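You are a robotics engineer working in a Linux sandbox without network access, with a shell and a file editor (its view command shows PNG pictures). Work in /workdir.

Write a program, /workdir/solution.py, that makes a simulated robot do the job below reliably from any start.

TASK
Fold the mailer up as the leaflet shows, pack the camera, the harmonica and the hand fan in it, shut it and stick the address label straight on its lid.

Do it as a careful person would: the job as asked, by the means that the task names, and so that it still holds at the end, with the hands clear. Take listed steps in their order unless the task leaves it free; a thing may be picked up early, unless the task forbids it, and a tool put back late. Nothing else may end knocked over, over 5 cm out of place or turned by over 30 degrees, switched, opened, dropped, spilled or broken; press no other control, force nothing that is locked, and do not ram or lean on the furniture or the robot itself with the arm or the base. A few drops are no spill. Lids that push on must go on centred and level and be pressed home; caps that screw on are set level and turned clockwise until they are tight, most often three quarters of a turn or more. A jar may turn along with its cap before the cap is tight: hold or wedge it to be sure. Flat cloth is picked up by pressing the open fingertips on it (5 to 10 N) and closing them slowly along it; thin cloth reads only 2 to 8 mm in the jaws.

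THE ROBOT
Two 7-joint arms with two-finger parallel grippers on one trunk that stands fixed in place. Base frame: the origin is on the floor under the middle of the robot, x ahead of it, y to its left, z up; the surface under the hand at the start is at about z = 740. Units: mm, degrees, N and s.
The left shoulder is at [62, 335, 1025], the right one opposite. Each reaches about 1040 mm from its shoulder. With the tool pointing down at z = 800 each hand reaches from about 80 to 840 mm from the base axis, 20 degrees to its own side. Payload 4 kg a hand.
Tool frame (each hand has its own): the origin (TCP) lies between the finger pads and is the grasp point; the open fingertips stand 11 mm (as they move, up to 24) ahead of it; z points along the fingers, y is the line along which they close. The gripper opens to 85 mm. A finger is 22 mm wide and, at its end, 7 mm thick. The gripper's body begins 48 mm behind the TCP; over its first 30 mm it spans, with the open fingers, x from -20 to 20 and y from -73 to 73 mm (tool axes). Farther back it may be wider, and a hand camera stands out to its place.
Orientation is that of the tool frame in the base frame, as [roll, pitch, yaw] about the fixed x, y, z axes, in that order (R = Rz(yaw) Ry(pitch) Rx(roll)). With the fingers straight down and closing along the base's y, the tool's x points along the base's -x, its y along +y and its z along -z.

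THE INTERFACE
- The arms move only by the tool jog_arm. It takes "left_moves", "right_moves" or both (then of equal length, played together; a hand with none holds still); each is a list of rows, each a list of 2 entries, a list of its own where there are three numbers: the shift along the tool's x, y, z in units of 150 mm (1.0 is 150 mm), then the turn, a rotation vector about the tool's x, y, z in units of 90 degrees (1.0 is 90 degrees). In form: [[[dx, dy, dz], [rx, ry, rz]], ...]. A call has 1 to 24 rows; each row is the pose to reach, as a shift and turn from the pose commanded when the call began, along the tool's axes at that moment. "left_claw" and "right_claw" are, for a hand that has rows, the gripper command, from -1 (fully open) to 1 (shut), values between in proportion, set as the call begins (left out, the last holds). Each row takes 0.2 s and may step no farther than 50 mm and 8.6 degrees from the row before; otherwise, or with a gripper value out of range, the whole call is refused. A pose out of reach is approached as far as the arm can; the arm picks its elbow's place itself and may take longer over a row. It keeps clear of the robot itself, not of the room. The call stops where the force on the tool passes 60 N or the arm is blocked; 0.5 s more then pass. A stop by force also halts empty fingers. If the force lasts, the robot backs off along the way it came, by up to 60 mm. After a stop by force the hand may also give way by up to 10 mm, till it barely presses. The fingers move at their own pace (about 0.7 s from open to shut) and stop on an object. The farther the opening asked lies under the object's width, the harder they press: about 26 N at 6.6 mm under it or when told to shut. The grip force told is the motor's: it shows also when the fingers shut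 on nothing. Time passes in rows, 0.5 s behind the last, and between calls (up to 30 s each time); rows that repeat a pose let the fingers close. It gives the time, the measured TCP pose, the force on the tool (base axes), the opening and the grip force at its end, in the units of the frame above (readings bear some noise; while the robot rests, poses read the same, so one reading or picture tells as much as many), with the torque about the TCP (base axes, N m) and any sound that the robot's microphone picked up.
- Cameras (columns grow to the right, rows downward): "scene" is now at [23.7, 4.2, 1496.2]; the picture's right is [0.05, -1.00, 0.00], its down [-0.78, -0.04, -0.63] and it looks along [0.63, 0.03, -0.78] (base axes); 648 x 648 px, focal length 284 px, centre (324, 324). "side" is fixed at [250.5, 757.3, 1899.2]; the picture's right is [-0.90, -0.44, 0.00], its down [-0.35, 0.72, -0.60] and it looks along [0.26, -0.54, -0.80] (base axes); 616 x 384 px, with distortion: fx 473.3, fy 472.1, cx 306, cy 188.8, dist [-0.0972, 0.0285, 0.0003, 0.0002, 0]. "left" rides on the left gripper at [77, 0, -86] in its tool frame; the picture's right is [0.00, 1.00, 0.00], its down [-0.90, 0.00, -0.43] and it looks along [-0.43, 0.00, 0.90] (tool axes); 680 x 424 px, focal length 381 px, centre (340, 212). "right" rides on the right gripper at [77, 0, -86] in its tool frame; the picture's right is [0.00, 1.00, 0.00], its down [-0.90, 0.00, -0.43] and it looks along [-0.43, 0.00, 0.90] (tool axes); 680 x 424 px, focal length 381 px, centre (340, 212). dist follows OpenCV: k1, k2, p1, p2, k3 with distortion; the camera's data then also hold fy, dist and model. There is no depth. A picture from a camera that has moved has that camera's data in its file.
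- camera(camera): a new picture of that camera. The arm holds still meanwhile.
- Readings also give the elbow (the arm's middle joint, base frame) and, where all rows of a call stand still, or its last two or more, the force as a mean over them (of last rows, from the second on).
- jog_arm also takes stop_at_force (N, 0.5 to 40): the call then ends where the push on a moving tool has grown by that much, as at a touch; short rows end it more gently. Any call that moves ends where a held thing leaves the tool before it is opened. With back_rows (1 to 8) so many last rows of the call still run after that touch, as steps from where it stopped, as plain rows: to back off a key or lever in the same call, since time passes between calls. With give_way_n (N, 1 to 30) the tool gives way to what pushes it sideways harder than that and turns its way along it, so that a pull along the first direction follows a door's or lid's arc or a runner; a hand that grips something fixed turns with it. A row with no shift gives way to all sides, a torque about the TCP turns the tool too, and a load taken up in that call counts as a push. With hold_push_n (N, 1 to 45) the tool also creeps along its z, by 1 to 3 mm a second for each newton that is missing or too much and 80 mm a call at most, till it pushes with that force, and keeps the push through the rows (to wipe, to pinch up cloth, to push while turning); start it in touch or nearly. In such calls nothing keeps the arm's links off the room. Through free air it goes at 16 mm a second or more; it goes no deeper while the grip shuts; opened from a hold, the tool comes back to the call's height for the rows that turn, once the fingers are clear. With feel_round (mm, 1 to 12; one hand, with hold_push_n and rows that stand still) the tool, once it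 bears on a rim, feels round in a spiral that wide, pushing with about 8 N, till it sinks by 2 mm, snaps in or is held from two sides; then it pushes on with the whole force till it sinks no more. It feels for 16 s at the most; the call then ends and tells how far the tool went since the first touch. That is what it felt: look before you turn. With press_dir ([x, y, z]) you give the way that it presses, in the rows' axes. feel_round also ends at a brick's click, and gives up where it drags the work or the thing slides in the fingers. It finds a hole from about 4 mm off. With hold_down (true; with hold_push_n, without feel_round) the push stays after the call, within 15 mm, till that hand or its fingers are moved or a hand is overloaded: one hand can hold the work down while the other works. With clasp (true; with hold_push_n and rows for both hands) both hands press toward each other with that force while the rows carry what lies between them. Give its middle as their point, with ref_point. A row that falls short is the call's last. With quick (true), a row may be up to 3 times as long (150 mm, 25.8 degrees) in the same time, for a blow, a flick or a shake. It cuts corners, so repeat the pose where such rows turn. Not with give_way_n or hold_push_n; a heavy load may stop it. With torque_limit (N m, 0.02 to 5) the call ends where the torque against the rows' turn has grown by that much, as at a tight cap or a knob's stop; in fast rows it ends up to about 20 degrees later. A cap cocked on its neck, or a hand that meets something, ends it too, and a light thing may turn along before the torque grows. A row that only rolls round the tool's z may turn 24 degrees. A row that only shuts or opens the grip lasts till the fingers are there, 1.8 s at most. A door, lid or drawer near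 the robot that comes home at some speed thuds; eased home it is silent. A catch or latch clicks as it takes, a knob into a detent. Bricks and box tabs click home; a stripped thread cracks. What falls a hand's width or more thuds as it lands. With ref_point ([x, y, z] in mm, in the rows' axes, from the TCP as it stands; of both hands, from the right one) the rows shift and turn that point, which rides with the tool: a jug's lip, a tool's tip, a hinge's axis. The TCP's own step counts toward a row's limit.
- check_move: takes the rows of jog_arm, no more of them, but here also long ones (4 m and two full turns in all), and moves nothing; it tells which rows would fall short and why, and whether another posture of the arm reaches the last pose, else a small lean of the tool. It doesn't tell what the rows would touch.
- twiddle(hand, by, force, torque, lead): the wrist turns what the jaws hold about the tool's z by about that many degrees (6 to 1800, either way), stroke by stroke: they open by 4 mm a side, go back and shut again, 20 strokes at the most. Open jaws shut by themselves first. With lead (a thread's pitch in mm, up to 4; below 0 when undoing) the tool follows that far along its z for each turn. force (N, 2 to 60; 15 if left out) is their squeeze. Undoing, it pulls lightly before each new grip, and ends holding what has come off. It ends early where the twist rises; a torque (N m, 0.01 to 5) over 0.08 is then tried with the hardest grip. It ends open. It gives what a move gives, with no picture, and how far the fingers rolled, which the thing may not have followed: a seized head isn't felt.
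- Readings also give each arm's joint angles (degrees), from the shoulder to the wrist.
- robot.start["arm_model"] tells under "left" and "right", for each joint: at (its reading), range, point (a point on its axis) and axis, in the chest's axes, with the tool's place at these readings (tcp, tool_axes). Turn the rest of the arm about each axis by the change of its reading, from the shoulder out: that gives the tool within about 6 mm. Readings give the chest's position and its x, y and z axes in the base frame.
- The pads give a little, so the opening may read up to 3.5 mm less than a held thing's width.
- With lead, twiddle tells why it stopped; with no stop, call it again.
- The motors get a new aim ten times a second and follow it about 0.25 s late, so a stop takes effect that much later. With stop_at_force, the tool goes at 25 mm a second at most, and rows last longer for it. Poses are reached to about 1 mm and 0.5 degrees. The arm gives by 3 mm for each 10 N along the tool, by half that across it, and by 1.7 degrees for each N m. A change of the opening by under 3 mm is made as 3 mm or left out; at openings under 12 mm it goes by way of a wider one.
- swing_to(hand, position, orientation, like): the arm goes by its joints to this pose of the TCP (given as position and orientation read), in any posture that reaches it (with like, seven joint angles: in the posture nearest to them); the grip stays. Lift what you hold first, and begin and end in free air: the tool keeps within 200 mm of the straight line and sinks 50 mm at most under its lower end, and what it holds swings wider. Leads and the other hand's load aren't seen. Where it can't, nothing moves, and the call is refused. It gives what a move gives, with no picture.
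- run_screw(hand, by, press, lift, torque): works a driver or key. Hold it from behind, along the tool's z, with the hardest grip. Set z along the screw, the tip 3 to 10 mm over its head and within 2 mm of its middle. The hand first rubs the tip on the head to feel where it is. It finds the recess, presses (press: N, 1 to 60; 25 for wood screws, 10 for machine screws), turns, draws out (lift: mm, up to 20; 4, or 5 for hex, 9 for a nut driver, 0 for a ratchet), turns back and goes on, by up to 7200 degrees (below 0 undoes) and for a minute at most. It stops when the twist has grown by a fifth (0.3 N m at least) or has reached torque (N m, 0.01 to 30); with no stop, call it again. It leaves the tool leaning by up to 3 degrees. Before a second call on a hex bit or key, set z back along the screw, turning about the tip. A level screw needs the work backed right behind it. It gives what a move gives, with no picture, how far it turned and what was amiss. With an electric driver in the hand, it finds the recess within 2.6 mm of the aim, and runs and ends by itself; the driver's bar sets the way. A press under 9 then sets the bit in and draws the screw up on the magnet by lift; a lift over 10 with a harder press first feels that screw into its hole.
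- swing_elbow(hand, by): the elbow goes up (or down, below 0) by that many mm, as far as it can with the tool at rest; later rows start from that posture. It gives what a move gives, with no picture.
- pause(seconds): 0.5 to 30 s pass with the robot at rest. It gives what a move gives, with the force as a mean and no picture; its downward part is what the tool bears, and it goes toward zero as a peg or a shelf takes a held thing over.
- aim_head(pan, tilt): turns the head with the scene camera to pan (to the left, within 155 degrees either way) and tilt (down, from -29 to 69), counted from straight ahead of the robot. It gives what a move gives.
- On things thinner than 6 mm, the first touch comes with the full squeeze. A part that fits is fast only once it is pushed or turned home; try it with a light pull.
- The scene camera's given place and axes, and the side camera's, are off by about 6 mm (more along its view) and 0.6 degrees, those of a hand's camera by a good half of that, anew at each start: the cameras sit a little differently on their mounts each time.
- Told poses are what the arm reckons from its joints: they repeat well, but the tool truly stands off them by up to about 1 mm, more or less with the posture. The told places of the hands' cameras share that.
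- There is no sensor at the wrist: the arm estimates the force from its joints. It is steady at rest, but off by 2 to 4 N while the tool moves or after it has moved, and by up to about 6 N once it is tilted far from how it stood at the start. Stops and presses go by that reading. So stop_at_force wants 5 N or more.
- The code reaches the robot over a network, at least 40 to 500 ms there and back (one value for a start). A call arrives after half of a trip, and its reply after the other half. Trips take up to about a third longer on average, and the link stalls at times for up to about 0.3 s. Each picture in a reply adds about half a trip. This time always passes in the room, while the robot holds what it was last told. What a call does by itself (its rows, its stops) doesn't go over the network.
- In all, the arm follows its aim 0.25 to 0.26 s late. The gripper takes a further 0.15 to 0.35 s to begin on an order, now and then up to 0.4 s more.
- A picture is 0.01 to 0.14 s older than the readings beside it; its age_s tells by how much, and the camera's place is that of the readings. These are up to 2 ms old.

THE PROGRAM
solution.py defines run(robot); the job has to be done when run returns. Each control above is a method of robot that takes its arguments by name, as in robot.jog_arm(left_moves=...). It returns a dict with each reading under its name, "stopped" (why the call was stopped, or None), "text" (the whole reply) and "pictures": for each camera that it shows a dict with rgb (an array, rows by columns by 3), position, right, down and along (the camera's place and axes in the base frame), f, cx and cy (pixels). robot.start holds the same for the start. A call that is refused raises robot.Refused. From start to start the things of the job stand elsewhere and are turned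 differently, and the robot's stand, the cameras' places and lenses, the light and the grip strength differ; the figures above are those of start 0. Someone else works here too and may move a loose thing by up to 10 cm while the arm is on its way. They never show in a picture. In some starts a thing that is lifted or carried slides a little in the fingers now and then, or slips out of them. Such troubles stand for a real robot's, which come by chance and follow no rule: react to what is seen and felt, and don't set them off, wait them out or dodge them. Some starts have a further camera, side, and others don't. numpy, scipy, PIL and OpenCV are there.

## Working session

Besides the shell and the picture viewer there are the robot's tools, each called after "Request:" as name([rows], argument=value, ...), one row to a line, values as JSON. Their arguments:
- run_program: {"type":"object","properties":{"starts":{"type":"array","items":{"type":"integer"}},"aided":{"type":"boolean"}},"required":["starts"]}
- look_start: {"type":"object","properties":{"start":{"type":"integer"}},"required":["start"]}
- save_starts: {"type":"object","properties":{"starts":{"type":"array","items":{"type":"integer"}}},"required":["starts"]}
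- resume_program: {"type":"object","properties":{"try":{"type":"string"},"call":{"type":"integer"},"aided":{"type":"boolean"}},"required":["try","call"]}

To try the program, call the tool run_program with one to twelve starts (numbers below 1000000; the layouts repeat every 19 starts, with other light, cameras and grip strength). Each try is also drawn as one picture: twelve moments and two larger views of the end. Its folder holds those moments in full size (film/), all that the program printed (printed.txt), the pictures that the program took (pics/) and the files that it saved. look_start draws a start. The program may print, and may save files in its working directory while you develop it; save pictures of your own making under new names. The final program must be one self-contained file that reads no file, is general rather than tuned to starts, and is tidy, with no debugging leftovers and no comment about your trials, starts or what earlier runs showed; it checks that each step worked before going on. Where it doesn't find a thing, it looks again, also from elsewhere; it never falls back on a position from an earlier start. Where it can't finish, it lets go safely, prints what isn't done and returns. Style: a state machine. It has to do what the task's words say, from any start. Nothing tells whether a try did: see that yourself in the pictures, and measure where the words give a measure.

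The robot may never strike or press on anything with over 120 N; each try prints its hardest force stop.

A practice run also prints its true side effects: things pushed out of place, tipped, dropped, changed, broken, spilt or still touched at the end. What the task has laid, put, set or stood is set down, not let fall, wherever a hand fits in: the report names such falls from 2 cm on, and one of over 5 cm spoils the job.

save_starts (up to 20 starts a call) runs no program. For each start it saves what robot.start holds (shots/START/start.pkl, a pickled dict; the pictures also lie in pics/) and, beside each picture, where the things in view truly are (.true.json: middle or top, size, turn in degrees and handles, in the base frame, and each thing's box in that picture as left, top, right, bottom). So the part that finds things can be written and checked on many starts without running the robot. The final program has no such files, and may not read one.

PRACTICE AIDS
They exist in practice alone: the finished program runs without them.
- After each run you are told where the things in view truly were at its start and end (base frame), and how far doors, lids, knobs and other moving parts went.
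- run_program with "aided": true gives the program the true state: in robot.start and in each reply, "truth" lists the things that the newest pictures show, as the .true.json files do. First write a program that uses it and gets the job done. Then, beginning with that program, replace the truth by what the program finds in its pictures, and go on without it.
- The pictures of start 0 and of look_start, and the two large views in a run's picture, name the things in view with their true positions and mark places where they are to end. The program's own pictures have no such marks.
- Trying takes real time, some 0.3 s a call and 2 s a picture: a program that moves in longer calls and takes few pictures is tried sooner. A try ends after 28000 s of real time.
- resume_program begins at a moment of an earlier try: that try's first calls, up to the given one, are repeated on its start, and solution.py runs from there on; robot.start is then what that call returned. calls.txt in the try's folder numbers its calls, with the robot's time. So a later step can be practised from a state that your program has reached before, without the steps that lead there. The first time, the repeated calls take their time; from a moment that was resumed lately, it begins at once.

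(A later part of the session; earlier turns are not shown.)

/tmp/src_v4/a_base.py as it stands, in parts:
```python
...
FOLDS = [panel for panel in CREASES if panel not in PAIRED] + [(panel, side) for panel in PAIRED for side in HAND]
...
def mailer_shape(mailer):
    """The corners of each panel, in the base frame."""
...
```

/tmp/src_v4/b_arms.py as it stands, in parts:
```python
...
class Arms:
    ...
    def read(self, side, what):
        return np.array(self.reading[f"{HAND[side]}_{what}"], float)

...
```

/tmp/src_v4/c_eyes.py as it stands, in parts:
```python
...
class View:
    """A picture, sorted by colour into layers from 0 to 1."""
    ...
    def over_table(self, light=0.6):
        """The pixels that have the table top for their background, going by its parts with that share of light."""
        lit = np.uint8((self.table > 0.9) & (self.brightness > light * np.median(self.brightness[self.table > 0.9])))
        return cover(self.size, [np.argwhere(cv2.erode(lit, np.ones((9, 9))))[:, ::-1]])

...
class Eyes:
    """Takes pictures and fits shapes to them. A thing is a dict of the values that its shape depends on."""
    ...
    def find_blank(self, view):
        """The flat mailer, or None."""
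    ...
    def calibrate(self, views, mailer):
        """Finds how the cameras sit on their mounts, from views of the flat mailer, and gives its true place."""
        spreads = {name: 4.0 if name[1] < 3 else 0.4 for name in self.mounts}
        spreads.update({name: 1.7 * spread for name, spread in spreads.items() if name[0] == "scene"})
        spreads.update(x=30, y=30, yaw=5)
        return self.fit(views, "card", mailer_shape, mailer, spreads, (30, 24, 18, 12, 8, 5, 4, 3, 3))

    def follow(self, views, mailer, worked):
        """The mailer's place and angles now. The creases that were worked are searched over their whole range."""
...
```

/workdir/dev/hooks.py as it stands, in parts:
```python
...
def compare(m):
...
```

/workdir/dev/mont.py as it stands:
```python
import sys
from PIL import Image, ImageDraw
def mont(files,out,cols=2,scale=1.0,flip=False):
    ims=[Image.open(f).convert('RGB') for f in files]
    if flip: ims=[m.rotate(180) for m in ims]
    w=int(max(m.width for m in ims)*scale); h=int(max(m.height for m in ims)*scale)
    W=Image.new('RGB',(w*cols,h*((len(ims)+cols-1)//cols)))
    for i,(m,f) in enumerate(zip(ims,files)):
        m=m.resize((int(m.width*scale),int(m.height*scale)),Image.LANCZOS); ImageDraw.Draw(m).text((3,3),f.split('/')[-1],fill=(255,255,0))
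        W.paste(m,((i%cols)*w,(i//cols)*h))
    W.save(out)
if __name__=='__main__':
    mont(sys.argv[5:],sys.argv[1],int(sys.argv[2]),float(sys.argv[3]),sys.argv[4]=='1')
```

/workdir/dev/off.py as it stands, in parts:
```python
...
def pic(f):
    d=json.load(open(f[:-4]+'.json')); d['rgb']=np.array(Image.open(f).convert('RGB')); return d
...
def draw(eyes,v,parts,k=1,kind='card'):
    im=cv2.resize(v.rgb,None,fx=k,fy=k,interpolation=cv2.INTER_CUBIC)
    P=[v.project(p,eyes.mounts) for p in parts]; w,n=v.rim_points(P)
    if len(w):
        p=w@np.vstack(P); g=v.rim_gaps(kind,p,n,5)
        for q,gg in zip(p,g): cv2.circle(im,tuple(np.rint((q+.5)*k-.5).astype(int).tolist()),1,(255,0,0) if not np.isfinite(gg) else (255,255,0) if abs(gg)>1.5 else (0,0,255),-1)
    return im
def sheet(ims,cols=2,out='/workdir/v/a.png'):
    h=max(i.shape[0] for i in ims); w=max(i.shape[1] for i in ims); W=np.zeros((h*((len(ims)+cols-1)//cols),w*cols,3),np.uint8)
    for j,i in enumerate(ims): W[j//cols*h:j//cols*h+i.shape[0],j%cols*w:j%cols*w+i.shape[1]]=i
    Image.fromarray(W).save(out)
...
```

```bash
cd /workdir && sed -n 1,260p src/c_eyes.py
```

```text
# ---------------------------------------------------------------------------------------------------- seeing

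CAMERAS = ("scene", "left", "right")
# The map of the table that pictures are laid on: the size of a cell, the first cell's place, and cells along x and y.
CELL, MAP_CORNER, MAP_SIZE = 4.0, np.array([100.0, -760.0]), (250, 380)
# Hues in and near the box, as the logarithms of green over red and of blue over green, less those of the table.
HUES = {"table": (0, 0), "card": (-0.49, -0.33), "shade": (-0.8, -0.5),
        "steel": (-0.33, -0.14), "red": (-1.3, 0), "wood": (-0.58, -0.26)}


def ramp(values, low, high):
    return np.clip((values - low) / (high - low), 0, 1).astype(np.float32)


def sample(layer, pixels):
    """A layer's values at an array of pixels; nothing (NaN) outside of it."""
    pixels = pixels.astype(np.float32)
    return cv2.remap(layer, pixels[..., 0], pixels[..., 1], cv2.INTER_LINEAR, borderValue=math.nan)


def cover(shape, parts):
    """The mask that convex parts cover, each given by its corners in pixels."""
    mask = np.zeros(shape, np.float32)
    for corners in filter(len, parts):
        cv2.fillConvexPoly(mask, cv2.convexHull(np.rint(np.clip(corners, -9e3, 9e3) * 16).astype(np.int32)), 1, shift=4)
    return mask


def map_cells(points):
    """The places of points on the map, as column and row."""
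    return ((points[..., :2] - MAP_CORNER) / CELL)[..., ::-1]


def map_points(height):
    rows, columns = np.indices(MAP_SIZE)
    return np.dstack([MAP_CORNER[0] + CELL * rows, MAP_CORNER[1] + CELL * columns, np.full(MAP_SIZE, TABLE + height)])


def best_match(evidence, shape, yaws, rim):
    """The score and place of a shape that covers the most evidence on the map, with the least of it round about."""
    best = (-math.inf, None)
    half = int((np.linalg.norm(np.vstack(shape({"x": 0, "y": 0, "yaw": 0}))[:, :2], axis=1).max() + rim) / CELL) + 2
    padded = cv2.copyMakeBorder(np.nan_to_num(evidence), *[half] * 4, cv2.BORDER_CONSTANT, value=0)
    for yaw in yaws:
        parts = shape({"x": 0, "y": 0, "yaw": yaw})
        inner = cover((2 * half + 1,) * 2, [part[:, 1::-1] / CELL + half for part in parts])
        ring = cv2.dilate(inner, cv2.getStructuringElement(cv2.MORPH_ELLIPSE, (2 * int(rim / CELL) + 1,) * 2)) - inner
        scores = cv2.matchTemplate(padded, inner / inner.sum() - ring / ring.sum(), cv2.TM_CCORR) / 2
        _, score, _, (column, row) = cv2.minMaxLoc(scores)
        if score > best[0]:
            best = score, {"x": MAP_CORNER[0] + CELL * row, "y": MAP_CORNER[1] + CELL * column, "yaw": float(yaw)}
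    return best


class View:
    """A picture, sorted by colour into layers from 0 to 1."""

    def __init__(self, camera, picture):
        self.camera = camera
        self.position = np.array(picture["position"], float)
        self.axes = np.column_stack([picture[name] for name in ("right", "down", "along")])
        self.focal, self.centre = picture["f"], np.array([picture["cx"], picture["cy"]]) - 0.5
        rgb = cv2.GaussianBlur(np.asarray(picture["rgb"], np.float32), (0, 0), 0.7) + 4
        green, blue = np.log(rgb[..., 1] / rgb[..., 0]), np.log(rgb[..., 2] / rgb[..., 1])
        teal = (green > 0.14) & (np.abs(blue) < 0.22)
        tint = (np.median(green[teal]), np.median(blue[teal])) if teal.mean() > 0.02 else (0.27, -0.06)
        green, blue = green - tint[0], blue - tint[1]
        self.size, self.brightness, self.hue = green.shape, rgb[..., :2].mean(axis=2), np.dstack([green, blue])
        self.table = ramp(green, -0.27, -0.03) * ramp(blue, 0.35, 0.2)
        self.card = ramp(green, -0.28, -0.38) * ramp(blue, -0.08, -0.18)
        self.white = ramp(green, -0.08, -0.2) * ramp(blue, -0.2, -0.08) * ramp(rgb.min(axis=2), 70, 130)
        self.other = np.maximum(1 - self.table, self.white)
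        # For each kind of thing, a layer that falls across its rim and one that confirms it just within.
        self.rims = {"card": (ramp(green, 0, -0.44), self.card),
                     "item": (self.other, self.other),
                     "label": (self.white, self.white),
                     "label on card": (1 - self.card, 1 - self.card)}

    def over_table(self, light=0.6):
        """The pixels that have the table top for their background, going by its parts with that share of light."""
        lit = np.uint8((self.table > 0.9) & (self.brightness > light * np.median(self.brightness[self.table > 0.9])))
        return cover(self.size, [np.argwhere(cv2.erode(lit, np.ones((9, 9))))[:, ::-1]])

    def made_of(self, *stuffs):
        """The pixels, lit and not hidden, whose hue is nearest to that of one of these stuffs."""
        hue = cv2.GaussianBlur(self.hue, (0, 0), 1.2)
        nearest = np.argmin([np.linalg.norm(hue - other, axis=2) for other in HUES.values()], axis=0)
        return np.isin(list(HUES), stuffs)[nearest] & (self.brightness > 23) & np.isfinite(self.other)

    def hide(self, mask):
        """Keeps the masked pixels from being taken for an item."""
        self.other[mask > 0] = math.nan

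    def project(self, points, mounts):
        error = np.array([mounts[self.camera, k] for k in range(6)])
        seen = ((points - self.position) @ self.axes - error[:3]) @ turn(error[3:])
        return self.centre + self.focal * seen[..., :2] / np.maximum(seen[..., 2:], 1.0)

    def rim_points(self, parts):
        """Points along the outline of convex parts in pixels: weights on the parts' corners, and outward normals."""
        pixels, weights, normals, start = np.vstack(parts), [], [], 0
        for corners in parts:
            hull = start + cv2.convexHull(corners.astype(np.float32), returnPoints=False)[:, 0]
            start += len(corners)
            for a, b in zip(hull, np.roll(hull, -1)):
                along = pixels[b] - pixels[a]
                count = min(60, int(np.linalg.norm(along) / 4))
                for share in (np.arange(count) + 0.5) / max(count, 1):
                    weights.append(np.zeros(len(pixels)))
                    weights[-1][[a, b]] = 1 - share, share
                    normals.append(np.array([along[1], -along[0]]) / np.linalg.norm(along))
        weights, normals = np.reshape(weights, (-1, len(pixels))), np.reshape(normals, (-1, 2))
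        if not len(weights):
            return weights, normals
        beyond = (weights @ pixels)[:, None] + normals[:, None] * [[2.0], [4.5]]
        free = sample(cover(self.size, parts), beyond).max(axis=1) < 0.5
        return weights[free], normals[free]

    def rim_gaps(self, kind, points, normals, reach):
        """How many pixels outside of each point a rim of that kind is seen; NaN where there is none."""
        offsets = np.arange(-int(reach) - 4, int(reach) + 5.0)
        probes = points[:, None] + normals[:, None] * offsets[:, None]
        falling, within = (sliding_window_view(sample(layer, probes), 9, axis=1) for layer in self.rims[kind])
        high, low = falling[..., 1:3].mean(axis=2), falling[..., 6:8].mean(axis=2)
        usable = (high - low > 0.55) & (low < 0.25) & (within[..., :3].max(axis=2) > 0.6)
        merit = np.where(usable, falling[..., 3] - falling[..., 5] - 0.4 * np.abs(offsets[4:-4]) / reach, -9)
        pick = np.arange(len(points)), merit.argmax(axis=1)
        contrast = np.maximum(high - low, 0.1)
        shares = np.clip((falling[pick][:, 2:7] - low[pick][:, None]) / contrast[pick][:, None], 0, 1)
        return np.where(usable[pick], offsets[4:-4][pick[1]] + shares.sum(axis=1) - 2.5, math.nan)


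class Eyes:
    """Takes pictures and fits shapes to them. A thing is a dict of the values that its shape depends on."""

    def __init__(self, arms):
        self.arms = arms
        self.mounts = {(camera, k): 0.0 for camera in CAMERAS for k in range(6)}

    def view(self, camera):
        view = View(camera, self.arms.call("camera", camera=camera)["pictures"][camera])
        for side in HAND:
            if HAND[side] == camera:
                view.hide(self.silhouette(view, finger_shape(self.arms.pose(side), self.arms.opening(side))))
        return view

    def silhouette(self, view, parts):
        return cover(view.size, [view.project(part, self.mounts) for part in parts])

    def on_map(self, view, layer, height):
        return sample(layer, view.project(map_points(height), self.mounts))

    def fit(self, views, kind, shape, thing, spreads, reaches=(14, 9, 6, 4, 3, 3)):
        """Adjusts the values named in spreads till the shape's outline lies on the rims in the views.

        Gives the thing and the share of its outline that was found. The cameras' mounts may be among the values."""
        values, names = {**self.mounts, **thing}, list(spreads)
        first = np.array([values[name] for name in names], float)
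        prior = np.diag([spreads[name] ** -2.0 for name in names])
        now, found = first.copy(), 0.0
        for reach in reaches:
            values.update(zip(names, now))
            parts = shape(values)
            trials = [{**values, name: values[name] + 0.05} for name in names]
            moved = [np.vstack(parts if name in self.mounts else shape(trial)) for name, trial in zip(names, trials)]
            matrix, vector, hits = prior.copy(), prior @ (first - now), [0.0]
            for view in views:
                projected = [view.project(part, values) for part in parts]
                weights, normals = view.rim_points(projected)
                if not len(weights):
                    continue
                pixels = np.vstack(projected)
                scale = view.focal / np.linalg.norm(np.vstack(parts).mean(axis=0) - view.position)
                gaps = view.rim_gaps(kind, weights @ pixels, normals, reach * scale + 1)
                seen, noise = np.isfinite(gaps), math.hypot(0.5, scale)
                slopes = np.array([(weights @ (view.project(corners, trial) - pixels) * normals).sum(axis=1) / 0.05
                                   for corners, trial in zip(moved, trials)])[:, seen]
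                trust = 1 / (1 + (gaps[seen] / (noise * reach / 3)) ** 2) / noise ** 2
                matrix += slopes * trust @ slopes.T
                vector += slopes * trust @ gaps[seen]
                hits += list(np.abs(gaps) < 2 * noise)
            now += np.linalg.solve(matrix, vector)
            found = float(np.mean(hits))
        values.update(zip(names, now))
        self.mounts = {name: values[name] for name in self.mounts}
        return {name: values[name] for name in thing}, found

    def find_blank(self, view):
        """The flat mailer, or None."""
        flat = dict.fromkeys(FOLDS, 0.0)
        evidence = self.on_map(view, 2 * view.card - 1, 0)
        score, place = best_match(evidence, lambda thing: mailer_shape({**flat, **thing}), range(-180, 180, 4), 24)
        if score < 0.5:
            return None
        return self.fit([view], "card", mailer_shape, {**flat, **place}, {"x": 10, "y": 10, "yaw": 4})[0]

    def bare_table(self, view, parts):
        """The cells of the map where the table is bare, or would be without these parts."""
        table = np.nan_to_num(self.on_map(view, view.table, 0)) > 0.5
        top = cover(MAP_SIZE, [np.argwhere(cv2.erode(np.uint8(table), np.ones((5, 5))))[:, ::-1]]) > 0
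        hidden = self.on_map(view, cv2.dilate(self.silhouette(view, parts), np.ones((7, 7))), 0) > 0
        return table | hidden & top

    def find_label(self, view):
        """The label on its feeder, or None. All of it is white but for its print and a band along its far edge."""
        white = np.nan_to_num(self.on_map(view, view.white, FEEDER_TOP))
        evidence = 2 * cv2.morphologyEx(white, cv2.MORPH_CLOSE, np.ones((7, 7))) - 1
        plain = cuboid(LABEL[0] - 20, LABEL[1], 0, 0) - [10, 0, 0]
        score, place = best_match(evidence, lambda thing: [Frame.of(thing).place(plain)], range(-75, 76, 3), 20)
        if score < 0.7:
            return None
        shape = block_shape(*LABEL, FEEDER_TOP, FEEDER_TOP)
        return self.fit([view], "label", shape, place, {"x": 8, "y": 8, "yaw": 4}, (8, 6, 4, 3, 3))[0]

    def likeness(self, view, item):
        """Up to 1: how well the item covers something that has bare table at its sides and beyond its ends."""
        length, width = item["length"], item["width"]
        sizes = ((length + 10, width + 14), (length + 32, width / 2), (length, width + 36))
        blocks = [item_shape(item)] + [block_shape(*size, 0, item["height"])(item) for size in sizes]
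        body, margin, ends, sides = (self.silhouette(view, block) > 0 for block in blocks)
        parts = [np.nan_to_num(view.other[mask], nan=0.2) for mask in (body, ends & ~margin, sides & ~margin)]
        return float(np.dot([part.sum() / max(1, len(part)) for part in parts], [1, -1, -1]))

    def stays(self, view, item):
        """Whether an item still fits its place, and better than the places a little along its length."""
        here, *nearby = (self.likeness(view, shifted(item, Frame.of(item).way((u, 0, 0)))) for u in (0, -20, 20))
        return here > max(0.45, *nearby)

    def match_item(self, view, name, rough):
        """The likeness and the place of the item that fits best at a rough place and is in full view."""
        matches, spreads = [(0.0, None)], {"x": 8, "y": 8, "yaw": 6}
        for size in ITEMS[name]:
            item = self.fit([view], "item", item_shape, {**rough, **size, "floor": 0}, spreads, (10, 6, 4, 3, 3))[0]
            corners = view.project(item_shape({**item, "length": item["length"] + 32})[0], self.mounts)
            if corners.min() >= 0 and np.all(corners < view.size[::-1]):
                matches.append((self.likeness(view, item), item))
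        return max(matches, key=lambda match: match[0])

    def find_item(self, view, name, expected=None, least=0.76):
        """An item lying on the table, or None. Less evidence will do at the place where it is expected."""
        if expected:
            likeness, item = self.match_item(view, name, expected)
            if likeness > 0.6 and apart(item, expected, 180) < 15:
                return item
        length, width, foot, height, _ = ITEMS[name][0].values()
        evidence = np.nan_to_num(self.on_map(view, 2 * view.other - 1, (foot + height) / 2))
        matches = [(least, None)]
        for _ in range(4):
            score, rough = best_match(evidence, block_shape(length + 6, width + 6, 0, 0), range(-90, 90, 6), 14)
            if score < 0.35:
                break
            matches.append(self.match_item(view, name, rough))
            evidence *= 1 - cover(MAP_SIZE, [map_cells(block_shape(length + 20, width + 20, 0, 0)(rough)[0])])
        return max(matches, key=lambda match: match[0])[1]

    def find_fallen(self, view, name, area, floor, yaw, others):
        """An item that lies in an area at a height, or None. Its end toward that yaw is lit, the other maybe not."""
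        size = ITEMS[name][0]
        half = np.array([size["length"], size["width"]]) / 2
        clear = cv2.dilate(self.silhouette(view, others), np.ones((13, 13))) == 0
```

```bash
cd /workdir && cat src/a_base.py; ls dev; python3 dev/mont.py v/a.png 3 1.0 0 runs/142_start3004/pics/307_scene.png runs/142_start3004/pics/308_left.png runs/142_start3004/pics/309_right.png
```

```text
"""Folds a mailer, packs three things in it, shuts it and labels it. Units are mm, degrees, N and s."""
import math
import re
from collections import Counter
from contextlib import suppress
from functools import partial

import cv2
import numpy as np
from numpy.lib.stride_tricks import sliding_window_view
from scipy.spatial.transform import Rotation

TABLE = 740.0
LEFT, RIGHT = 1, -1
HAND = {LEFT: "left", RIGHT: "right"}
DOWN = np.diag([-1.0, 1.0, -1.0])
UP = np.array([0.0, 0.0, 1.0])
UPPER_ARM, WRIST_TO_TCP = 420.0, 309.5


class Trouble(Exception):
    """A step did not work out."""


class OutOfReach(Trouble):
    """An arm stayed short of its pose."""


# ---------------------------------------------------------------------------------------------------- geometry

def sin(degrees):
    return math.sin(math.radians(degrees))


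def cos(degrees):
    return math.cos(math.radians(degrees))


def azimuth(vector):
    return math.degrees(math.atan2(vector[1], vector[0]))


def wrap(degrees, period=360.0):
    return (degrees + period / 2) % period - period / 2


def turn(vector):
    """Rotation matrix of a rotation vector."""
    return cv2.Rodrigues(np.radians(np.array(vector, float)))[0]


def spin_between(axes, other):
    return Rotation.from_matrix(axes.T @ other).as_rotvec(degrees=True)


def attitude(yaw, lean=0.0, toward=0.0):
    """Fingers down and turned by yaw, then the wrist leant toward an azimuth."""
    return turn([-lean * sin(toward), lean * cos(toward), 0]) @ turn([0, 0, yaw]) @ DOWN


def split_attitude(axes, side):
    """Yaw, within the range of that arm's wrist, and the lean as a rotation vector."""
    back = -axes[:, 2]
    across = math.hypot(back[0], back[1])
    tilt = np.array([-back[1], back[0], 0]) * math.degrees(math.atan2(across, back[2])) / max(across, 1e-9)
    yaw = azimuth((turn(-tilt) @ axes @ DOWN)[:, 0])
    return side * ((side * yaw + 45) % 360 - 45), tilt


def tip_reach(opening):
    """How far the fingertips stand ahead of the TCP."""
    return math.sqrt(57.5 ** 2 - (opening / 2 - 5.7) ** 2) - 33


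def backed(pose, distance):
    """A tool pose drawn back along its fingers."""
    return pose[0] - distance * pose[1][:, 2], pose[1]


def raised(pose, height):
    return pose[0] + height * UP, pose[1]


def cuboid(length, width, low, high):
    return np.array([(a * length / 2, b * width / 2, z) for a in (-1, 1) for b in (-1, 1) for z in (low, high)])


TIP = (0.0, 0.0, tip_reach(0))
# Where a hand's camera sits and the way it looks, in the tool's frame.
LENS, SIGHT = np.array([77.0, 0.0, -86.0]), np.array([-0.43, 0.0, 0.9])


def apart(thing, other, period=360):
    """How far two places lie apart, with a degree counting as a millimetre."""
    return math.hypot(thing["x"] - other["x"], thing["y"] - other["y"], wrap(thing["yaw"] - other["yaw"], period))


def shifted(thing, vector):
    return {**thing, "x": thing["x"] + vector[0], "y": thing["y"] + vector[1]}


class Frame:
    """Axes on the table: u ahead, v to the left (to the right when mirrored), z up."""

    def __init__(self, x, y, yaw, side=LEFT):
        self.origin = np.array([x, y, TABLE])
        self.yaw = yaw
        self.side = side
        self.axes = turn([0, 0, yaw])

    @classmethod
    def of(cls, thing, side=LEFT):
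        return cls(thing["x"], thing["y"], thing["yaw"], side)

    def mirrored(self, side):
        return Frame(self.origin[0], self.origin[1], self.yaw, side)

    def way(self, vectors):
        return (np.asarray(vectors, float) * [1, self.side, 1]) @ self.axes.T

    def place(self, points):
        return self.origin + self.way(points)

    def local(self, points):
        return (np.asarray(points) - self.origin) @ self.axes * [1, self.side, 1]

    def pose(self, point, yaw=0.0, lean=0.0, toward=0.0, ref=TIP):
        """The tool pose that puts the tool's point ref on the given point."""
        axes = self.axes @ attitude(self.side * yaw, lean, self.side * toward)
        return self.place(point) - axes @ [ref[0], self.side * ref[1], ref[2]], axes

    def pinch(self, tip, to_wrist, to_camera):
        """The tool pose with the shut fingertips at a point, given the ways to the wrist and to the camera."""
        z, x = -self.way(to_wrist), self.way(to_camera)
        return self.place(tip) - TIP[2] * z, np.column_stack([x, np.cross(z, x), z])

    def touch(self, spot, yaw, lean=0.0, toward=0.0, gap=0.0):
        """The tool pose in which the shut fingertips touch a face, given as a point and its normal."""
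        point, normal = spot
        across = np.abs(normal @ attitude(yaw, lean, toward))[:2] @ [11.0, 7.3]
        return self.pose(point + normal * (across + gap), yaw, lean, toward)

    def swung(self, pose, point, vector):
        """A tool pose turned about a point, by a rotation vector in these axes."""
        spin, pivot = turn(self.side * self.way(vector)), self.place(point)
        return pivot + spin @ (pose[0] - pivot), spin @ pose[1]


ROOM = Frame(0, 0, 0)


def carried(pose, place, goal):
    """A tool pose that goes along as a thing moves from one place to another."""
    place, goal = Frame.of(place), Frame.of(goal)
    return goal.place(place.local(pose[0])), goal.axes @ place.axes.T @ pose[1]


# ---------------------------------------------------------------------------------------------------- the things
# The mailer's frame lies in the middle of its base, with u toward the lid. Paired panels are given for the left side.

CARD = 3.0
# Each panel's parent, the sheet axis (0 is u, 1 is v) that crosses its crease, and the crease's place on that axis.
CREASES = {
    "front": ("base", 0, -64.0), "back": ("base", 0, 64.0), "lid": ("back", 0, 133.0), "flap": ("lid", 0, 257.3),
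    "front_ear": ("front", 1, 100.0), "back_ear": ("back", 1, 100.0), "wing": ("lid", 1, 92.4),
    "outer": ("base", 1, 103.2), "top": ("outer", 1, 172.3), "inner": ("top", 1, 179.2),
}
OUTLINES = {
    "base": [(-64, 103.2), (64, 103.2)],
    "front": [(-132, 100), (-64, 100)],
    "back": [(64, 100), (133, 100)],
    "lid": [(133, 92.4), (257.3, 92.4)],
    "flap": [(257.3, 87.5), (300, 87.5), (310, 84.8), (317.3, 77.5), (320, 67.5)],
    "front_ear": [(-67, 100), (-131, 100), (-128.5, 136), (-115, 160.3), (-67, 160.3)],
    "back_ear": [(67, 100), (131, 100), (128.5, 136), (115, 160.3), (67, 160.3)],
    "wing": [(135, 92.4), (137, 101), (142, 113), (149, 122.5), (160, 133.5), (188.5, 152.4), (230, 152.4),
             (251, 92.4)],
    "outer": [(-66, 103.2), (66, 103.2), (66, 172.3), (-66, 172.3)],
    "top": [(-60, 172.3), (60, 172.3), (60, 179.2), (-60, 179.2)],
    "inner": [(-60, 179.2), (60, 179.2), (60, 246), (-60, 246)],
}
PAIRED = [panel for panel, crease in CREASES.items() if crease[1] == 1]
# A crease's angle is kept under its panel's name, or under (name, side) where the panel is paired.
FOLDS = [panel for panel in CREASES if panel not in PAIRED] + [(panel, side) for panel in PAIRED for side in HAND]

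# The ways that each item can lie. It stands out against the table from its foot up (the camera's sides mirror the
# table), and its taper is the share by which it widens from its middle to its end.
ITEMS = {
    "camera": [{"length": 90, "width": 53, "foot": 14, "height": 15, "taper": 0.0}],
    "harmonica": [{"length": 100, "width": 28, "foot": 0, "height": 19, "taper": 0.0},
                  {"length": 100, "width": 19, "foot": 0, "height": 28, "taper": 0.0}],
    "hand fan": [{"length": 160, "width": 20, "foot": 0, "height": 17, "taper": 0.33},
                 {"length": 160, "width": 20, "foot": 0, "height": 17, "taper": -0.33},
                 {"length": 160, "width": 17, "foot": 0, "height": 21, "taper": 0.0}],
}
LABEL = (90, 100)
FEEDER_TOP = 75.0
LID_TOP = 72.0


def folded(panel, points, angles):
    """Where points of the flat sheet get to when the creases are bent by these angles."""
    points = np.array(points, float)
    while panel != "base":
        parent, axis, place = CREASES[panel]
        bend = angles.get(panel, 0.0) * np.sign(place)
        pivot = np.eye(3)[axis] * place + UP * CARD / 2
        points = (points - pivot) @ turn([bend, 0, 0] if axis else [0, -bend, 0]).T + pivot
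        panel = parent
    return points


def outside(panel, u, v, **angles):
    """A point on a panel's outer face, and the normal there."""
    point, behind = folded(panel, [(u, v, 0.0), (u, v, 1.0)], angles)
    return point, point - behind


def mailer_shape(mailer):
    """The corners of each panel, in the base frame."""
    parts = []
    for panel, outline in OUTLINES.items():
        across = (1,) if panel in PAIRED else (1, -1)
        corners = [(u, sign * v, z) for u, v in outline for sign in across for z in (0, CARD)]
        for side in HAND if panel in PAIRED else [LEFT]:
            angles = {name: mailer[(name, side) if name in PAIRED else name] for name in CREASES}
            parts.append(Frame.of(mailer, side).place(folded(panel, corners, angles)))
    return parts


def block_shape(length, width, low, high):
    return lambda thing: [Frame.of(thing).place(cuboid(length, width, low, high))]


def item_shape(item):
    corners = cuboid(item["length"], item["width"], item["foot"], item["height"])
    corners[:, 1] *= 1 + item["taper"] * np.sign(corners[:, 0])
    return [Frame.of(item).place(corners + item["floor"] * UP)]


def item_shapes(items, but=None):
    return [item_shape(item)[0] for name, item in items.items() if name != but]


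def across_wall(mailer, size, floor, u, inward, skew):
    """An item that fell across the right wall at u, with its middle so far inward. It may lean on the wall's top."""
    half, beyond, top = size["length"] / 2, abs(inward) - 5, LID_TOP + 1
    foot = floor if inward > 0 else 0
    slant = math.degrees(math.asin((top - foot) / (half + beyond))) if 0 < beyond < half else 0.0
    crossing = Frame(*Frame.of(mailer).place((u, -100, 0))[:2], mailer["yaw"] + 90 + skew)
    x, y, _ = crossing.place((np.sign(inward) * (5 + beyond * cos(slant)), 0, 0))
    return {**size, "x": x, "y": y, "yaw": crossing.yaw, "slant": np.sign(inward) * slant,
            "floor": top - beyond * sin(slant) if beyond < half else foot}


def label_shape(label):
    """The label on the lid; of one that is still held, the far part that lies flat."""
    corners = cuboid(label["flat"], LABEL[1], LID_TOP, LID_TOP) + [(LABEL[0] - label["flat"]) / 2, 0, 0]
    return [Frame.of(label).place(corners)]


def finger_shape(hand, opening):
    """Roughly, the two fingers of a tool pose."""
    tip, inner = tip_reach(opening), opening / 2
    slices = ((tip + 3, 14, inner - 2, inner + 11), (tip - 36, 16, inner - 4, inner + 26), (-50, 23, 0, 78))
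    return [hand[0] + np.array([(a * x, b * y, z) for z, x, *ys in pair for y in ys for a in (-1, 1)]) @ hand[1].T
            for b in (-1, 1) for pair in (slices[:2], slices[1:])]


b.py
b.sh
check.py
clear.py
crowd.py
dbg.py
drop.sh
drops.py
dry.py
dry_all.py
e1.py
e2.py
e3.py
e4.py
e5.py
e6.py
e7.py
ed.py
edge0.py
ends.py
geo.py
hooks.py
hooks2.py
jt.py
jt2.py
kin.py
lab.py
last.sh
lay.py
layouts.py
lg.py
lib0.py
mock.py
mont.py
motion.py
moved.py
off.py
r.py
r_full.py
r_pack.py
raw.sh
s1.py
s2.py
s3.py
side.py
st.sh
t_blank.py
t_cal.py
t_cam.py
t_edge.py
t_fall.py
t_flap.py
t_grid.py
t_hue.py
t_hue2.py
t_in.py
t_item.py
t_items.py
t_lab.py
t_lock.py
t_look.py
t_plan.py
t_plan4.py
t_prop.py
t_room.py
t_slip.py
t_span.py
t_span2.py
t_stay.py
t_yaw.py
tug.py
x.py
y.pyTraceback (most recent call last):
  File "/workdir/dev/mont.py", line 13, in <module>
    mont(sys.argv[5:],sys.argv[1],int(sys.argv[2]),float(sys.argv[3]),sys.argv[4]=='1')
    ~~~~^^^^^^^^^^^^^^^^^^^^^^^^^^^^^^^^^^^^^^^^^^^^^^^^^^^^^^^^^^^^^^^^^^^^^^^^^^^^^^^
  File "/workdir/dev/mont.py", line 4, in mont
    ims=[Image.open(f).convert('RGB') for f in files]
         ~~~~~~~~~~^^^
    fp = builtins.open(filename, "rb")
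FileNotFoundError: [Errno 2] No such file or directory: 'runs/142_start3004/pics/307_scene.png'
```

```bash
cd /workdir && sed -n 260,400p src/c_eyes.py; F=$(ls runs/142_start3004/pics/*.png | tail -3); echo $F; python3 dev/mont.py v/a.png 3 1.0 0 $F; cat dev/t_look.py; cat runs/142_start3004/pics/30[0-9]_left.json
```

```text
        clear = cv2.dilate(self.silhouette(view, others), np.ones((13, 13))) == 0
        layer = view.made_of("steel", "red") & clear | view.made_of("wood") & (clear | (floor > CARD))
        seen = np.nan_to_num(self.on_map(view, cv2.blur(np.float32(layer), (5, 5)), floor + size["height"]))
        seen *= cover(MAP_SIZE, [map_cells(area)])
        score, place = best_match(2 * seen - 1, block_shape(*2 * half, 0, 0), yaw + np.arange(-90, 90, 3), 10)
        if score < 0.22:
            return None
        cells = Frame.of(place).local(map_points(0)[seen > 0.5])[:, :2]
        along, across = cells[np.all(np.abs(cells) < half + 6, axis=1)].T
        x, y, _ = Frame.of(place).place((along.max() + CELL / 2 - half[0], across.mean(), 0))
        return {**place, **size, "x": x, "y": y, "floor": floor}

    def find_leaning(self, views, name, mailer, floor):
        """A wooden item that rests on the right wall's top, or None. Each view comes with the mailer's pixels."""
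        size = ITEMS[name][0]
        layers = {view: np.where(cv2.dilate(box, np.ones((9, 9))) > 0, view.made_of("wood", "red"), view.other)
                  for view, box in views}
        body, rim = (along_rectangle(size["length"] + more, size["width"] + more, 8) for more in (-9, 26))
        probes = np.vstack([body, rim]) + UP * size["height"] / 2

        def merit(item):
            points = Frame.of(item).place(probes @ turn([0, item["slant"], 0]).T + item["floor"] * UP)[None]
            seen = np.vstack([sample(layer, view.project(points, self.mounts)) for view, layer in layers.items()])
            inner, outer = (np.nansum(part) / max(1, np.isfinite(part).sum()) for part in np.hsplit(seen, [len(body)]))
            return inner - outer

        best = max((across_wall(mailer, size, floor, u, inward, skew) for u in range(-52, 41, 4)
                    for inward in range(-120, 121, 6) for skew in range(-32, 33, 4)), key=merit)
        return best if merit(best) > 0.4 and best["floor"] > floor else None

    def calibrate(self, views, mailer):
        """Finds how the cameras sit on their mounts, from views of the flat mailer, and gives its true place."""
        spreads = {name: 4.0 if name[1] < 3 else 0.4 for name in self.mounts}
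        spreads.update({name: 1.7 * spread for name, spread in spreads.items() if name[0] == "scene"})
        spreads.update(x=30, y=30, yaw=5)
        return self.fit(views, "card", mailer_shape, mailer, spreads, (30, 24, 18, 12, 8, 5, 4, 3, 3))

    def follow(self, views, mailer, worked):
        """The mailer's place and angles now. The creases that were worked are searched over their whole range."""
        evidence = [(view.card - view.table) * view.over_table() for view in views]
        areas = [(np.linalg.norm(Frame.of(mailer).origin - view.position) / view.focal) ** 2 for view in views]

        def merit(trial):
            parts = mailer_shape(trial)
            seen = sum(area * (layer * self.silhouette(view, parts)).sum()
                       for view, layer, area in zip(views, evidence, areas))
            return seen / len(views) - 4 * sum(abs(trial[name] - mailer[name]) for name in worked)

        best = mailer
        for size in (16, 8, 4):
            for name in worked:
                angles = [best[name], *range(-60 if name in ("lid", "flap") else 0, 125, 8)]
                best = max(({**best, name: angle} for angle in angles), key=merit)
            for _ in range(8):
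                steps = [("x", size), ("y", size), ("yaw", size / 2)]
                trials = [best] + [{**best, name: best[name] + sign * step} for name, step in steps for sign in (-1, 1)]
                best = max(trials, key=merit)
                if best is trials[0]:
                    break
        spreads = {"x": 10, "y": 10, "yaw": 5, **{name: 3 if name in worked else 0.7 for name in FOLDS}}
        return self.fit(views, "card", mailer_shape, best, spreads)


runs/142_start3004/pics/342_scene.png runs/142_start3004/pics/343_left.png runs/142_start3004/pics/344_right.png
"""replays the looks of runs with the present code; prints the misses"""
exec(open('/workdir/dev/off.py').read())
from multiprocessing import Pool
def one(d):
    run=os.path.basename(d); cams,L=load(run); eyes,_=checkpoint(run,60); out=[]; T={}; pend=[]; state=''
    S=[(int(m[2]),m[1]) for m in (re.match(r'(\S.*) #(\d+) t',l) for l in open(d+'/out.txt')) if m]
    for e in L:
        if e['control']=='camera': pend.append(e)
        elif e['control']=='look':
            k=max(i for i,p in enumerate(pend) if p['camera']=='scene'); P=pend[k:]; T={t['name']:t for p in P for t in p.get('truth',[])}
            ex=as_dict(e['expected']); old=as_dict(e['after']); state=[s for n,s in S if n<e['n']][-1]
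            if ex and (not ONLY or set(ex)&set(ONLY)) and len(ex)<6:
                new,_=eyes.follow([seen(eyes,p) for p in P],{**as_dict(e['before']),**ex},list(ex))
                for n,t in T.items():
                    if n in KEY and KEY[n] in ex: out.append((run,e['n'],state,short(KEY[n]),t['now'],old[KEY[n]],new[KEY[n]]))
                if 'mailer' in T:
                    c=T['mailer']['centre']; out.append((run,e['n'],state,'xy',0,math.hypot(old['x']-c[0],old['y']-c[1]),math.hypot(new['x']-c[0],new['y']-c[1])))
            pend=[]
        else: pend=[]
    return out
ONLY=[a[5:] for a in sys.argv[1:] if a.startswith('only=')]
if __name__=='__main__':
    cv2.setNumThreads(1)
    D=[d for r in sys.argv[1:] for d in sorted(glob.glob(f'/workdir/runs/{r}*'))]
    R=[x for o in Pool(2).map(one,D) for x in o]
    G={}
    for r in R: G.setdefault((r[2],r[3]),[]).append(r[4:])
    for k,v in G.items():
        v=np.array(v); o,n=v[:,1]-v[:,0],v[:,2]-v[:,0]
        if k[1]!='xy' or n.max()>5: print('%-28s %-7s n%d old %5.1f..%5.1f new %5.1f..%5.1f'%(*k,len(v),o.min(),o.max(),n.min(),n.max()))
    for r in R:
        if abs(r[6]-r[4])>12: print(r[:4],np.round(r[4:]))cat: 'runs/142_start3004/pics/30[0-9]_left.json': No such file or directory
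```

View /workdir/v/a.png

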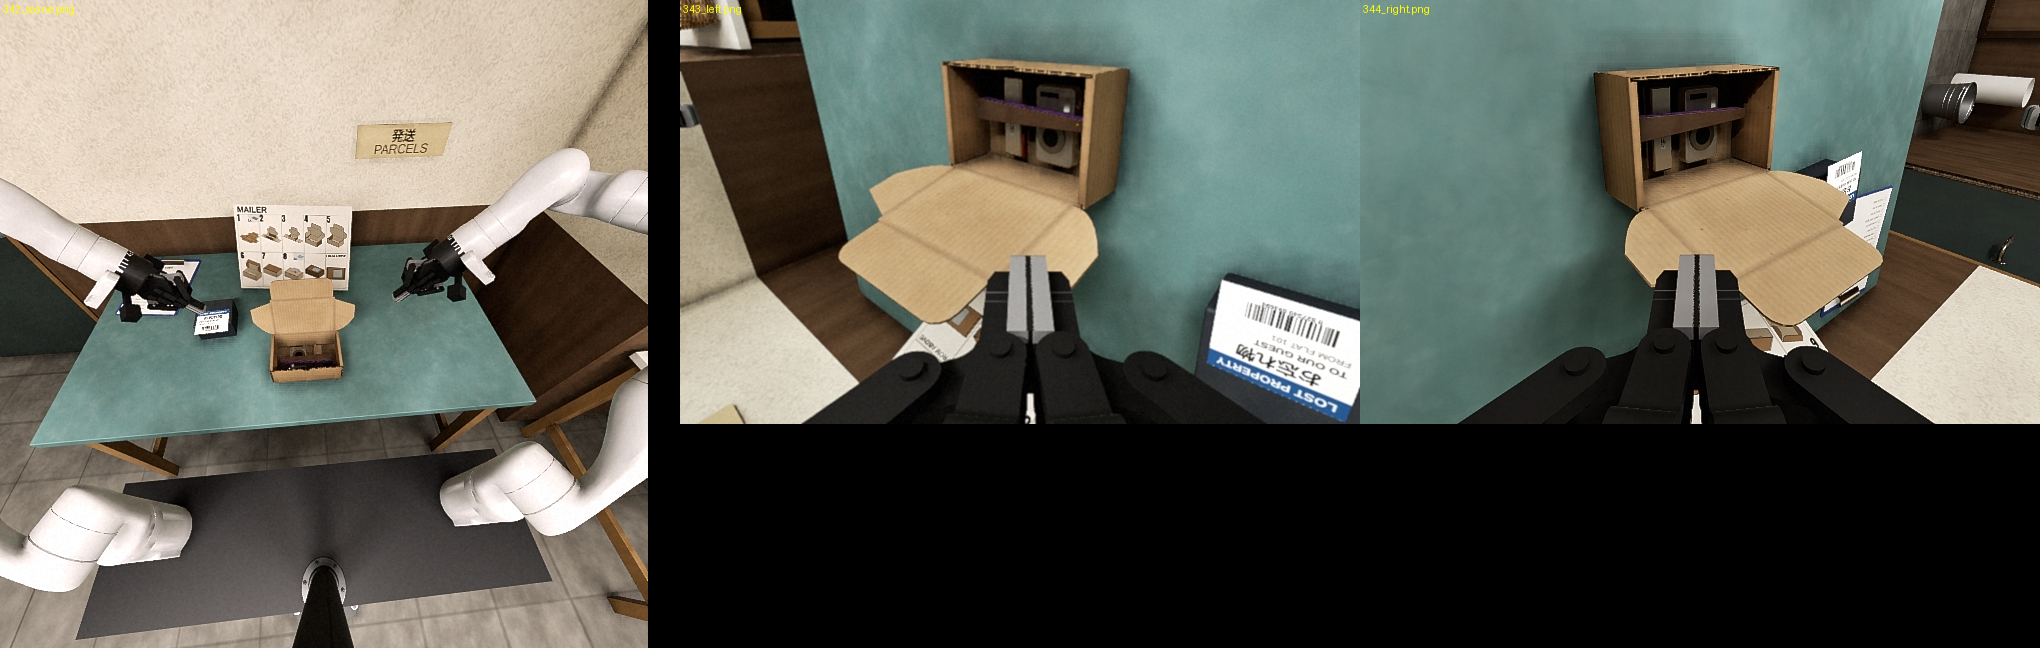

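```bash
cd /workdir && cat dev/off.py; ls runs/142_start3004/pics/*.png | tail -24 | xargs -n1 basename | tr '\n' ' '; cat runs/142_start3004/pics/343_left.json; sed -n 262,290p runs/142_start3004/calls.txt | tr '\n' ';'
```

```text
import sys,pickle,time,glob,json,os
from PIL import Image
MOCK=1
for f in ('a_base','b_arms','c_eyes'): exec(open(f'/workdir/src/{f}.py').read())
exec(open('/workdir/dev/hooks.py').read())
def pic(f):
    d=json.load(open(f[:-4]+'.json')); d['rgb']=np.array(Image.open(f).convert('RGB')); return d
def load(run):
    """pictures that the program took, each with the log entry of its call"""
    d=glob.glob(f'/workdir/runs/{run}')[0]; L=[json.loads(l) for l in open(d+'/log.jsonl')]
    R={}
    for e in L:
        R.update({k:v for k,v in e.items() if k[:5] in('left_','right')}); e.update(R)
    cams=[e for e in L if e['control']=='camera']; F=[f for f in sorted(glob.glob(d+'/pics/*.png'),key=lambda f:int(os.path.basename(f).split('_')[0])) if '/000_' not in f]
    F=[f for f in F if os.path.exists(f[:-4]+'.json')]
    for e,f in zip(cams,F[-len(cams):]): e['file']=f; assert e['camera'] in f,(f,e['camera'])
    return cams,L
def view(e): v=View(e['camera'],pic(e['file'])); v.rgb=pic(e['file'])['rgb']; return v
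def draw(eyes,v,parts,k=1,kind='card'):
    im=cv2.resize(v.rgb,None,fx=k,fy=k,interpolation=cv2.INTER_CUBIC)
    P=[v.project(p,eyes.mounts) for p in parts]; w,n=v.rim_points(P)
    if len(w):
        p=w@np.vstack(P); g=v.rim_gaps(kind,p,n,5)
        for q,gg in zip(p,g): cv2.circle(im,tuple(np.rint((q+.5)*k-.5).astype(int).tolist()),1,(255,0,0) if not np.isfinite(gg) else (255,255,0) if abs(gg)>1.5 else (0,0,255),-1)
    return im
def sheet(ims,cols=2,out='/workdir/v/a.png'):
    h=max(i.shape[0] for i in ims); w=max(i.shape[1] for i in ims); W=np.zeros((h*((len(ims)+cols-1)//cols),w*cols,3),np.uint8)
    for j,i in enumerate(ims): W[j//cols*h:j//cols*h+i.shape[0],j%cols*w:j%cols*w+i.shape[1]]=i
    Image.fromarray(W).save(out)
CENT={'mailer':(0,0),'mailer back wall':(98.6,0),'mailer front wall':(-98.1,0),'mailer lid':(195.4,0),'mailer tuck flap':(288.6,0)}
for sd,sg in (('left',1),('right',-1)):
    for n,(u,v) in {'back ear':(97.2,128.9),'front ear':(-97.2,128.9),'inner wall':(0,213.2),'lid wing':(196,118.4),'outer wall':(0,137.9),'wall top':(0,175.9)}.items(): CENT[f'mailer {sd} {n}']=(u,sg*v)
def true_flat(T):
    flat=[t for n,t in T.items() if n in CENT and t['centre'][2]<742.5]
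    A=np.array([CENT[t['name']] for t in flat],float); c=np.array([t['centre'][:2] for t in flat],float)
    za=(A-A.mean(0))@[1,1j]; zc=(c-c.mean(0))@[1,1j]; w=(zc*za.conj()).sum(); w/=abs(w)
    o=c.mean(0)@[1,1j]-w*(A.mean(0)@[1,1j])
    return o.real,o.imag,np.degrees(np.angle(w))
def calibrated(cams):
    V=[view(e) for e in cams[:5]]; e=Eyes(None); m=e.find_blank(V[0]); m,q=e.calibrate(V,m); return e,m,q,V

def checkpoint(run,n):
    C=[pickle.load(open(f,'rb')) for f in sorted(glob.glob(f'/workdir/runs/{run}/ck_*.pkl'))]
    c=[c for c in C if c['calls']<=n][-1]; e=Eyes(None); e.mounts=c['mounts']; return e,c['job']
def hand_of(e,h): return np.array(e[h+'_position']),Rotation.from_euler('xyz',e[h+'_orientation'],degrees=True).as_matrix()
def seen(eyes,e):
    v=view(e)
    if e['camera']!='scene': v.hide(eyes.silhouette(v,finger_shape(hand_of(e,e['camera']),e[e['camera']+'_grip_width'])))
    return v
def as_dict(pairs): return {(k if isinstance(k,str) else tuple(k)):v for k,v in pairs}
263_left.png 264_right.png 266_right.png 268_right.png 280_scene.png 281_left.png 282_right.png 284_right.png 286_right.png 298_scene.png 299_left.png 300_right.png 302_right.png 304_right.png 320_scene.png 321_left.png 322_right.png 324_right.png 326_right.png 328_right.png 330_right.png 342_scene.png 343_left.png 344_right.png {"position": [360.8, 295.6, 1122.7], "right": [0.0058, 0.7659, -0.6429], "down": [0.901, 0.2749, 0.3355], "along": [0.4338, -0.5812, -0.6885], "f": 380.9, "cx": 340.0, "cy": 212.0, "age_s": 0.044}262 486.7 s jog_arm;263 488.9 s jog_arm;264 491.0 s jog_arm;265 491.1 s camera;266 491.2 s camera;267 491.3 s camera;268 497.1 s jog_arm;269 497.1 s camera;270 498.4 s jog_arm;271 498.5 s camera;272 500.7 s jog_arm;273 502.2 s jog_arm;274 503.2 s jog_arm;275 505.1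 s jog_arm;276 506.5 s jog_arm;277 507.7 s jog_arm;278 509.0 s jog_arm;279 511.2 s jog_arm;280 512.3 s swing_to;281 513.4 s jog_arm;282 516.6 s jog_arm;283 519.0 s swing_to;284 520.1 s jog_arm;285 522.9 s jog_arm;286 522.9 s camera;287 523.0 s camera;288 523.1 s camera;289 529.6 s jog_arm;290 529.6 s camera;
```

```bash
cd /workdir && cat > dev/t_3004.py <<'EOF'
exec(open('/workdir/dev/off.py').read())
P='/workdir/runs/142_start3004/pics/'
def V(n): 
    v=View(n.split('_')[1],pic(P+n+'.png')); v.rgb=pic(P+n+'.png')['rgb']; return v
W=[V(n) for n in ('003_scene','006_left','007_right','010_left','011_right')]
e=Eyes(None); m=e.find_blank(W[0]); m,q=e.calibrate(W,m); print(q)
locked={k:90.0 for k in FOLDS if k in('front','back') or (not isinstance(k,str) and k[0]!='wing')}
m={**m,'x':463,'y':9,'yaw':0,**locked,'lid':-14.0}
W=[V(n) for n in ('320_scene','321_left','322_right')]
m2,q=e.follow(W,m,[k for k in FOLDS if k not in locked]); print(q,compare(m2))
m2.update(locked)
W2=[V(n) for n in ('342_scene','343_left','344_right')]
m3,q=e.follow(W2,m2,[]); print(q,compare(m3))
ims=[draw(e,v,mailer_shape(m2)) for v in W]
for v in W:
    ev=(v.card-v.table)*v.over_table(); ims.append(np.uint8(np.dstack([127+127*ev]*3)))
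sheet([i[:430] for i in ims],3)
EOF
python3 dev/t_3004.py; python3 dev/mont.py v/b.png 2 1.0 0 runs/142_start3004/pics/{302,304,324,326,328,330}_right.png
```

```text
0.7466135458167331
0.7648578811369509 [463 9 -0.2] lid=-15 flap=-9
0.771838331160365 [463 9 -0.2] lid=-15 flap=-8
```

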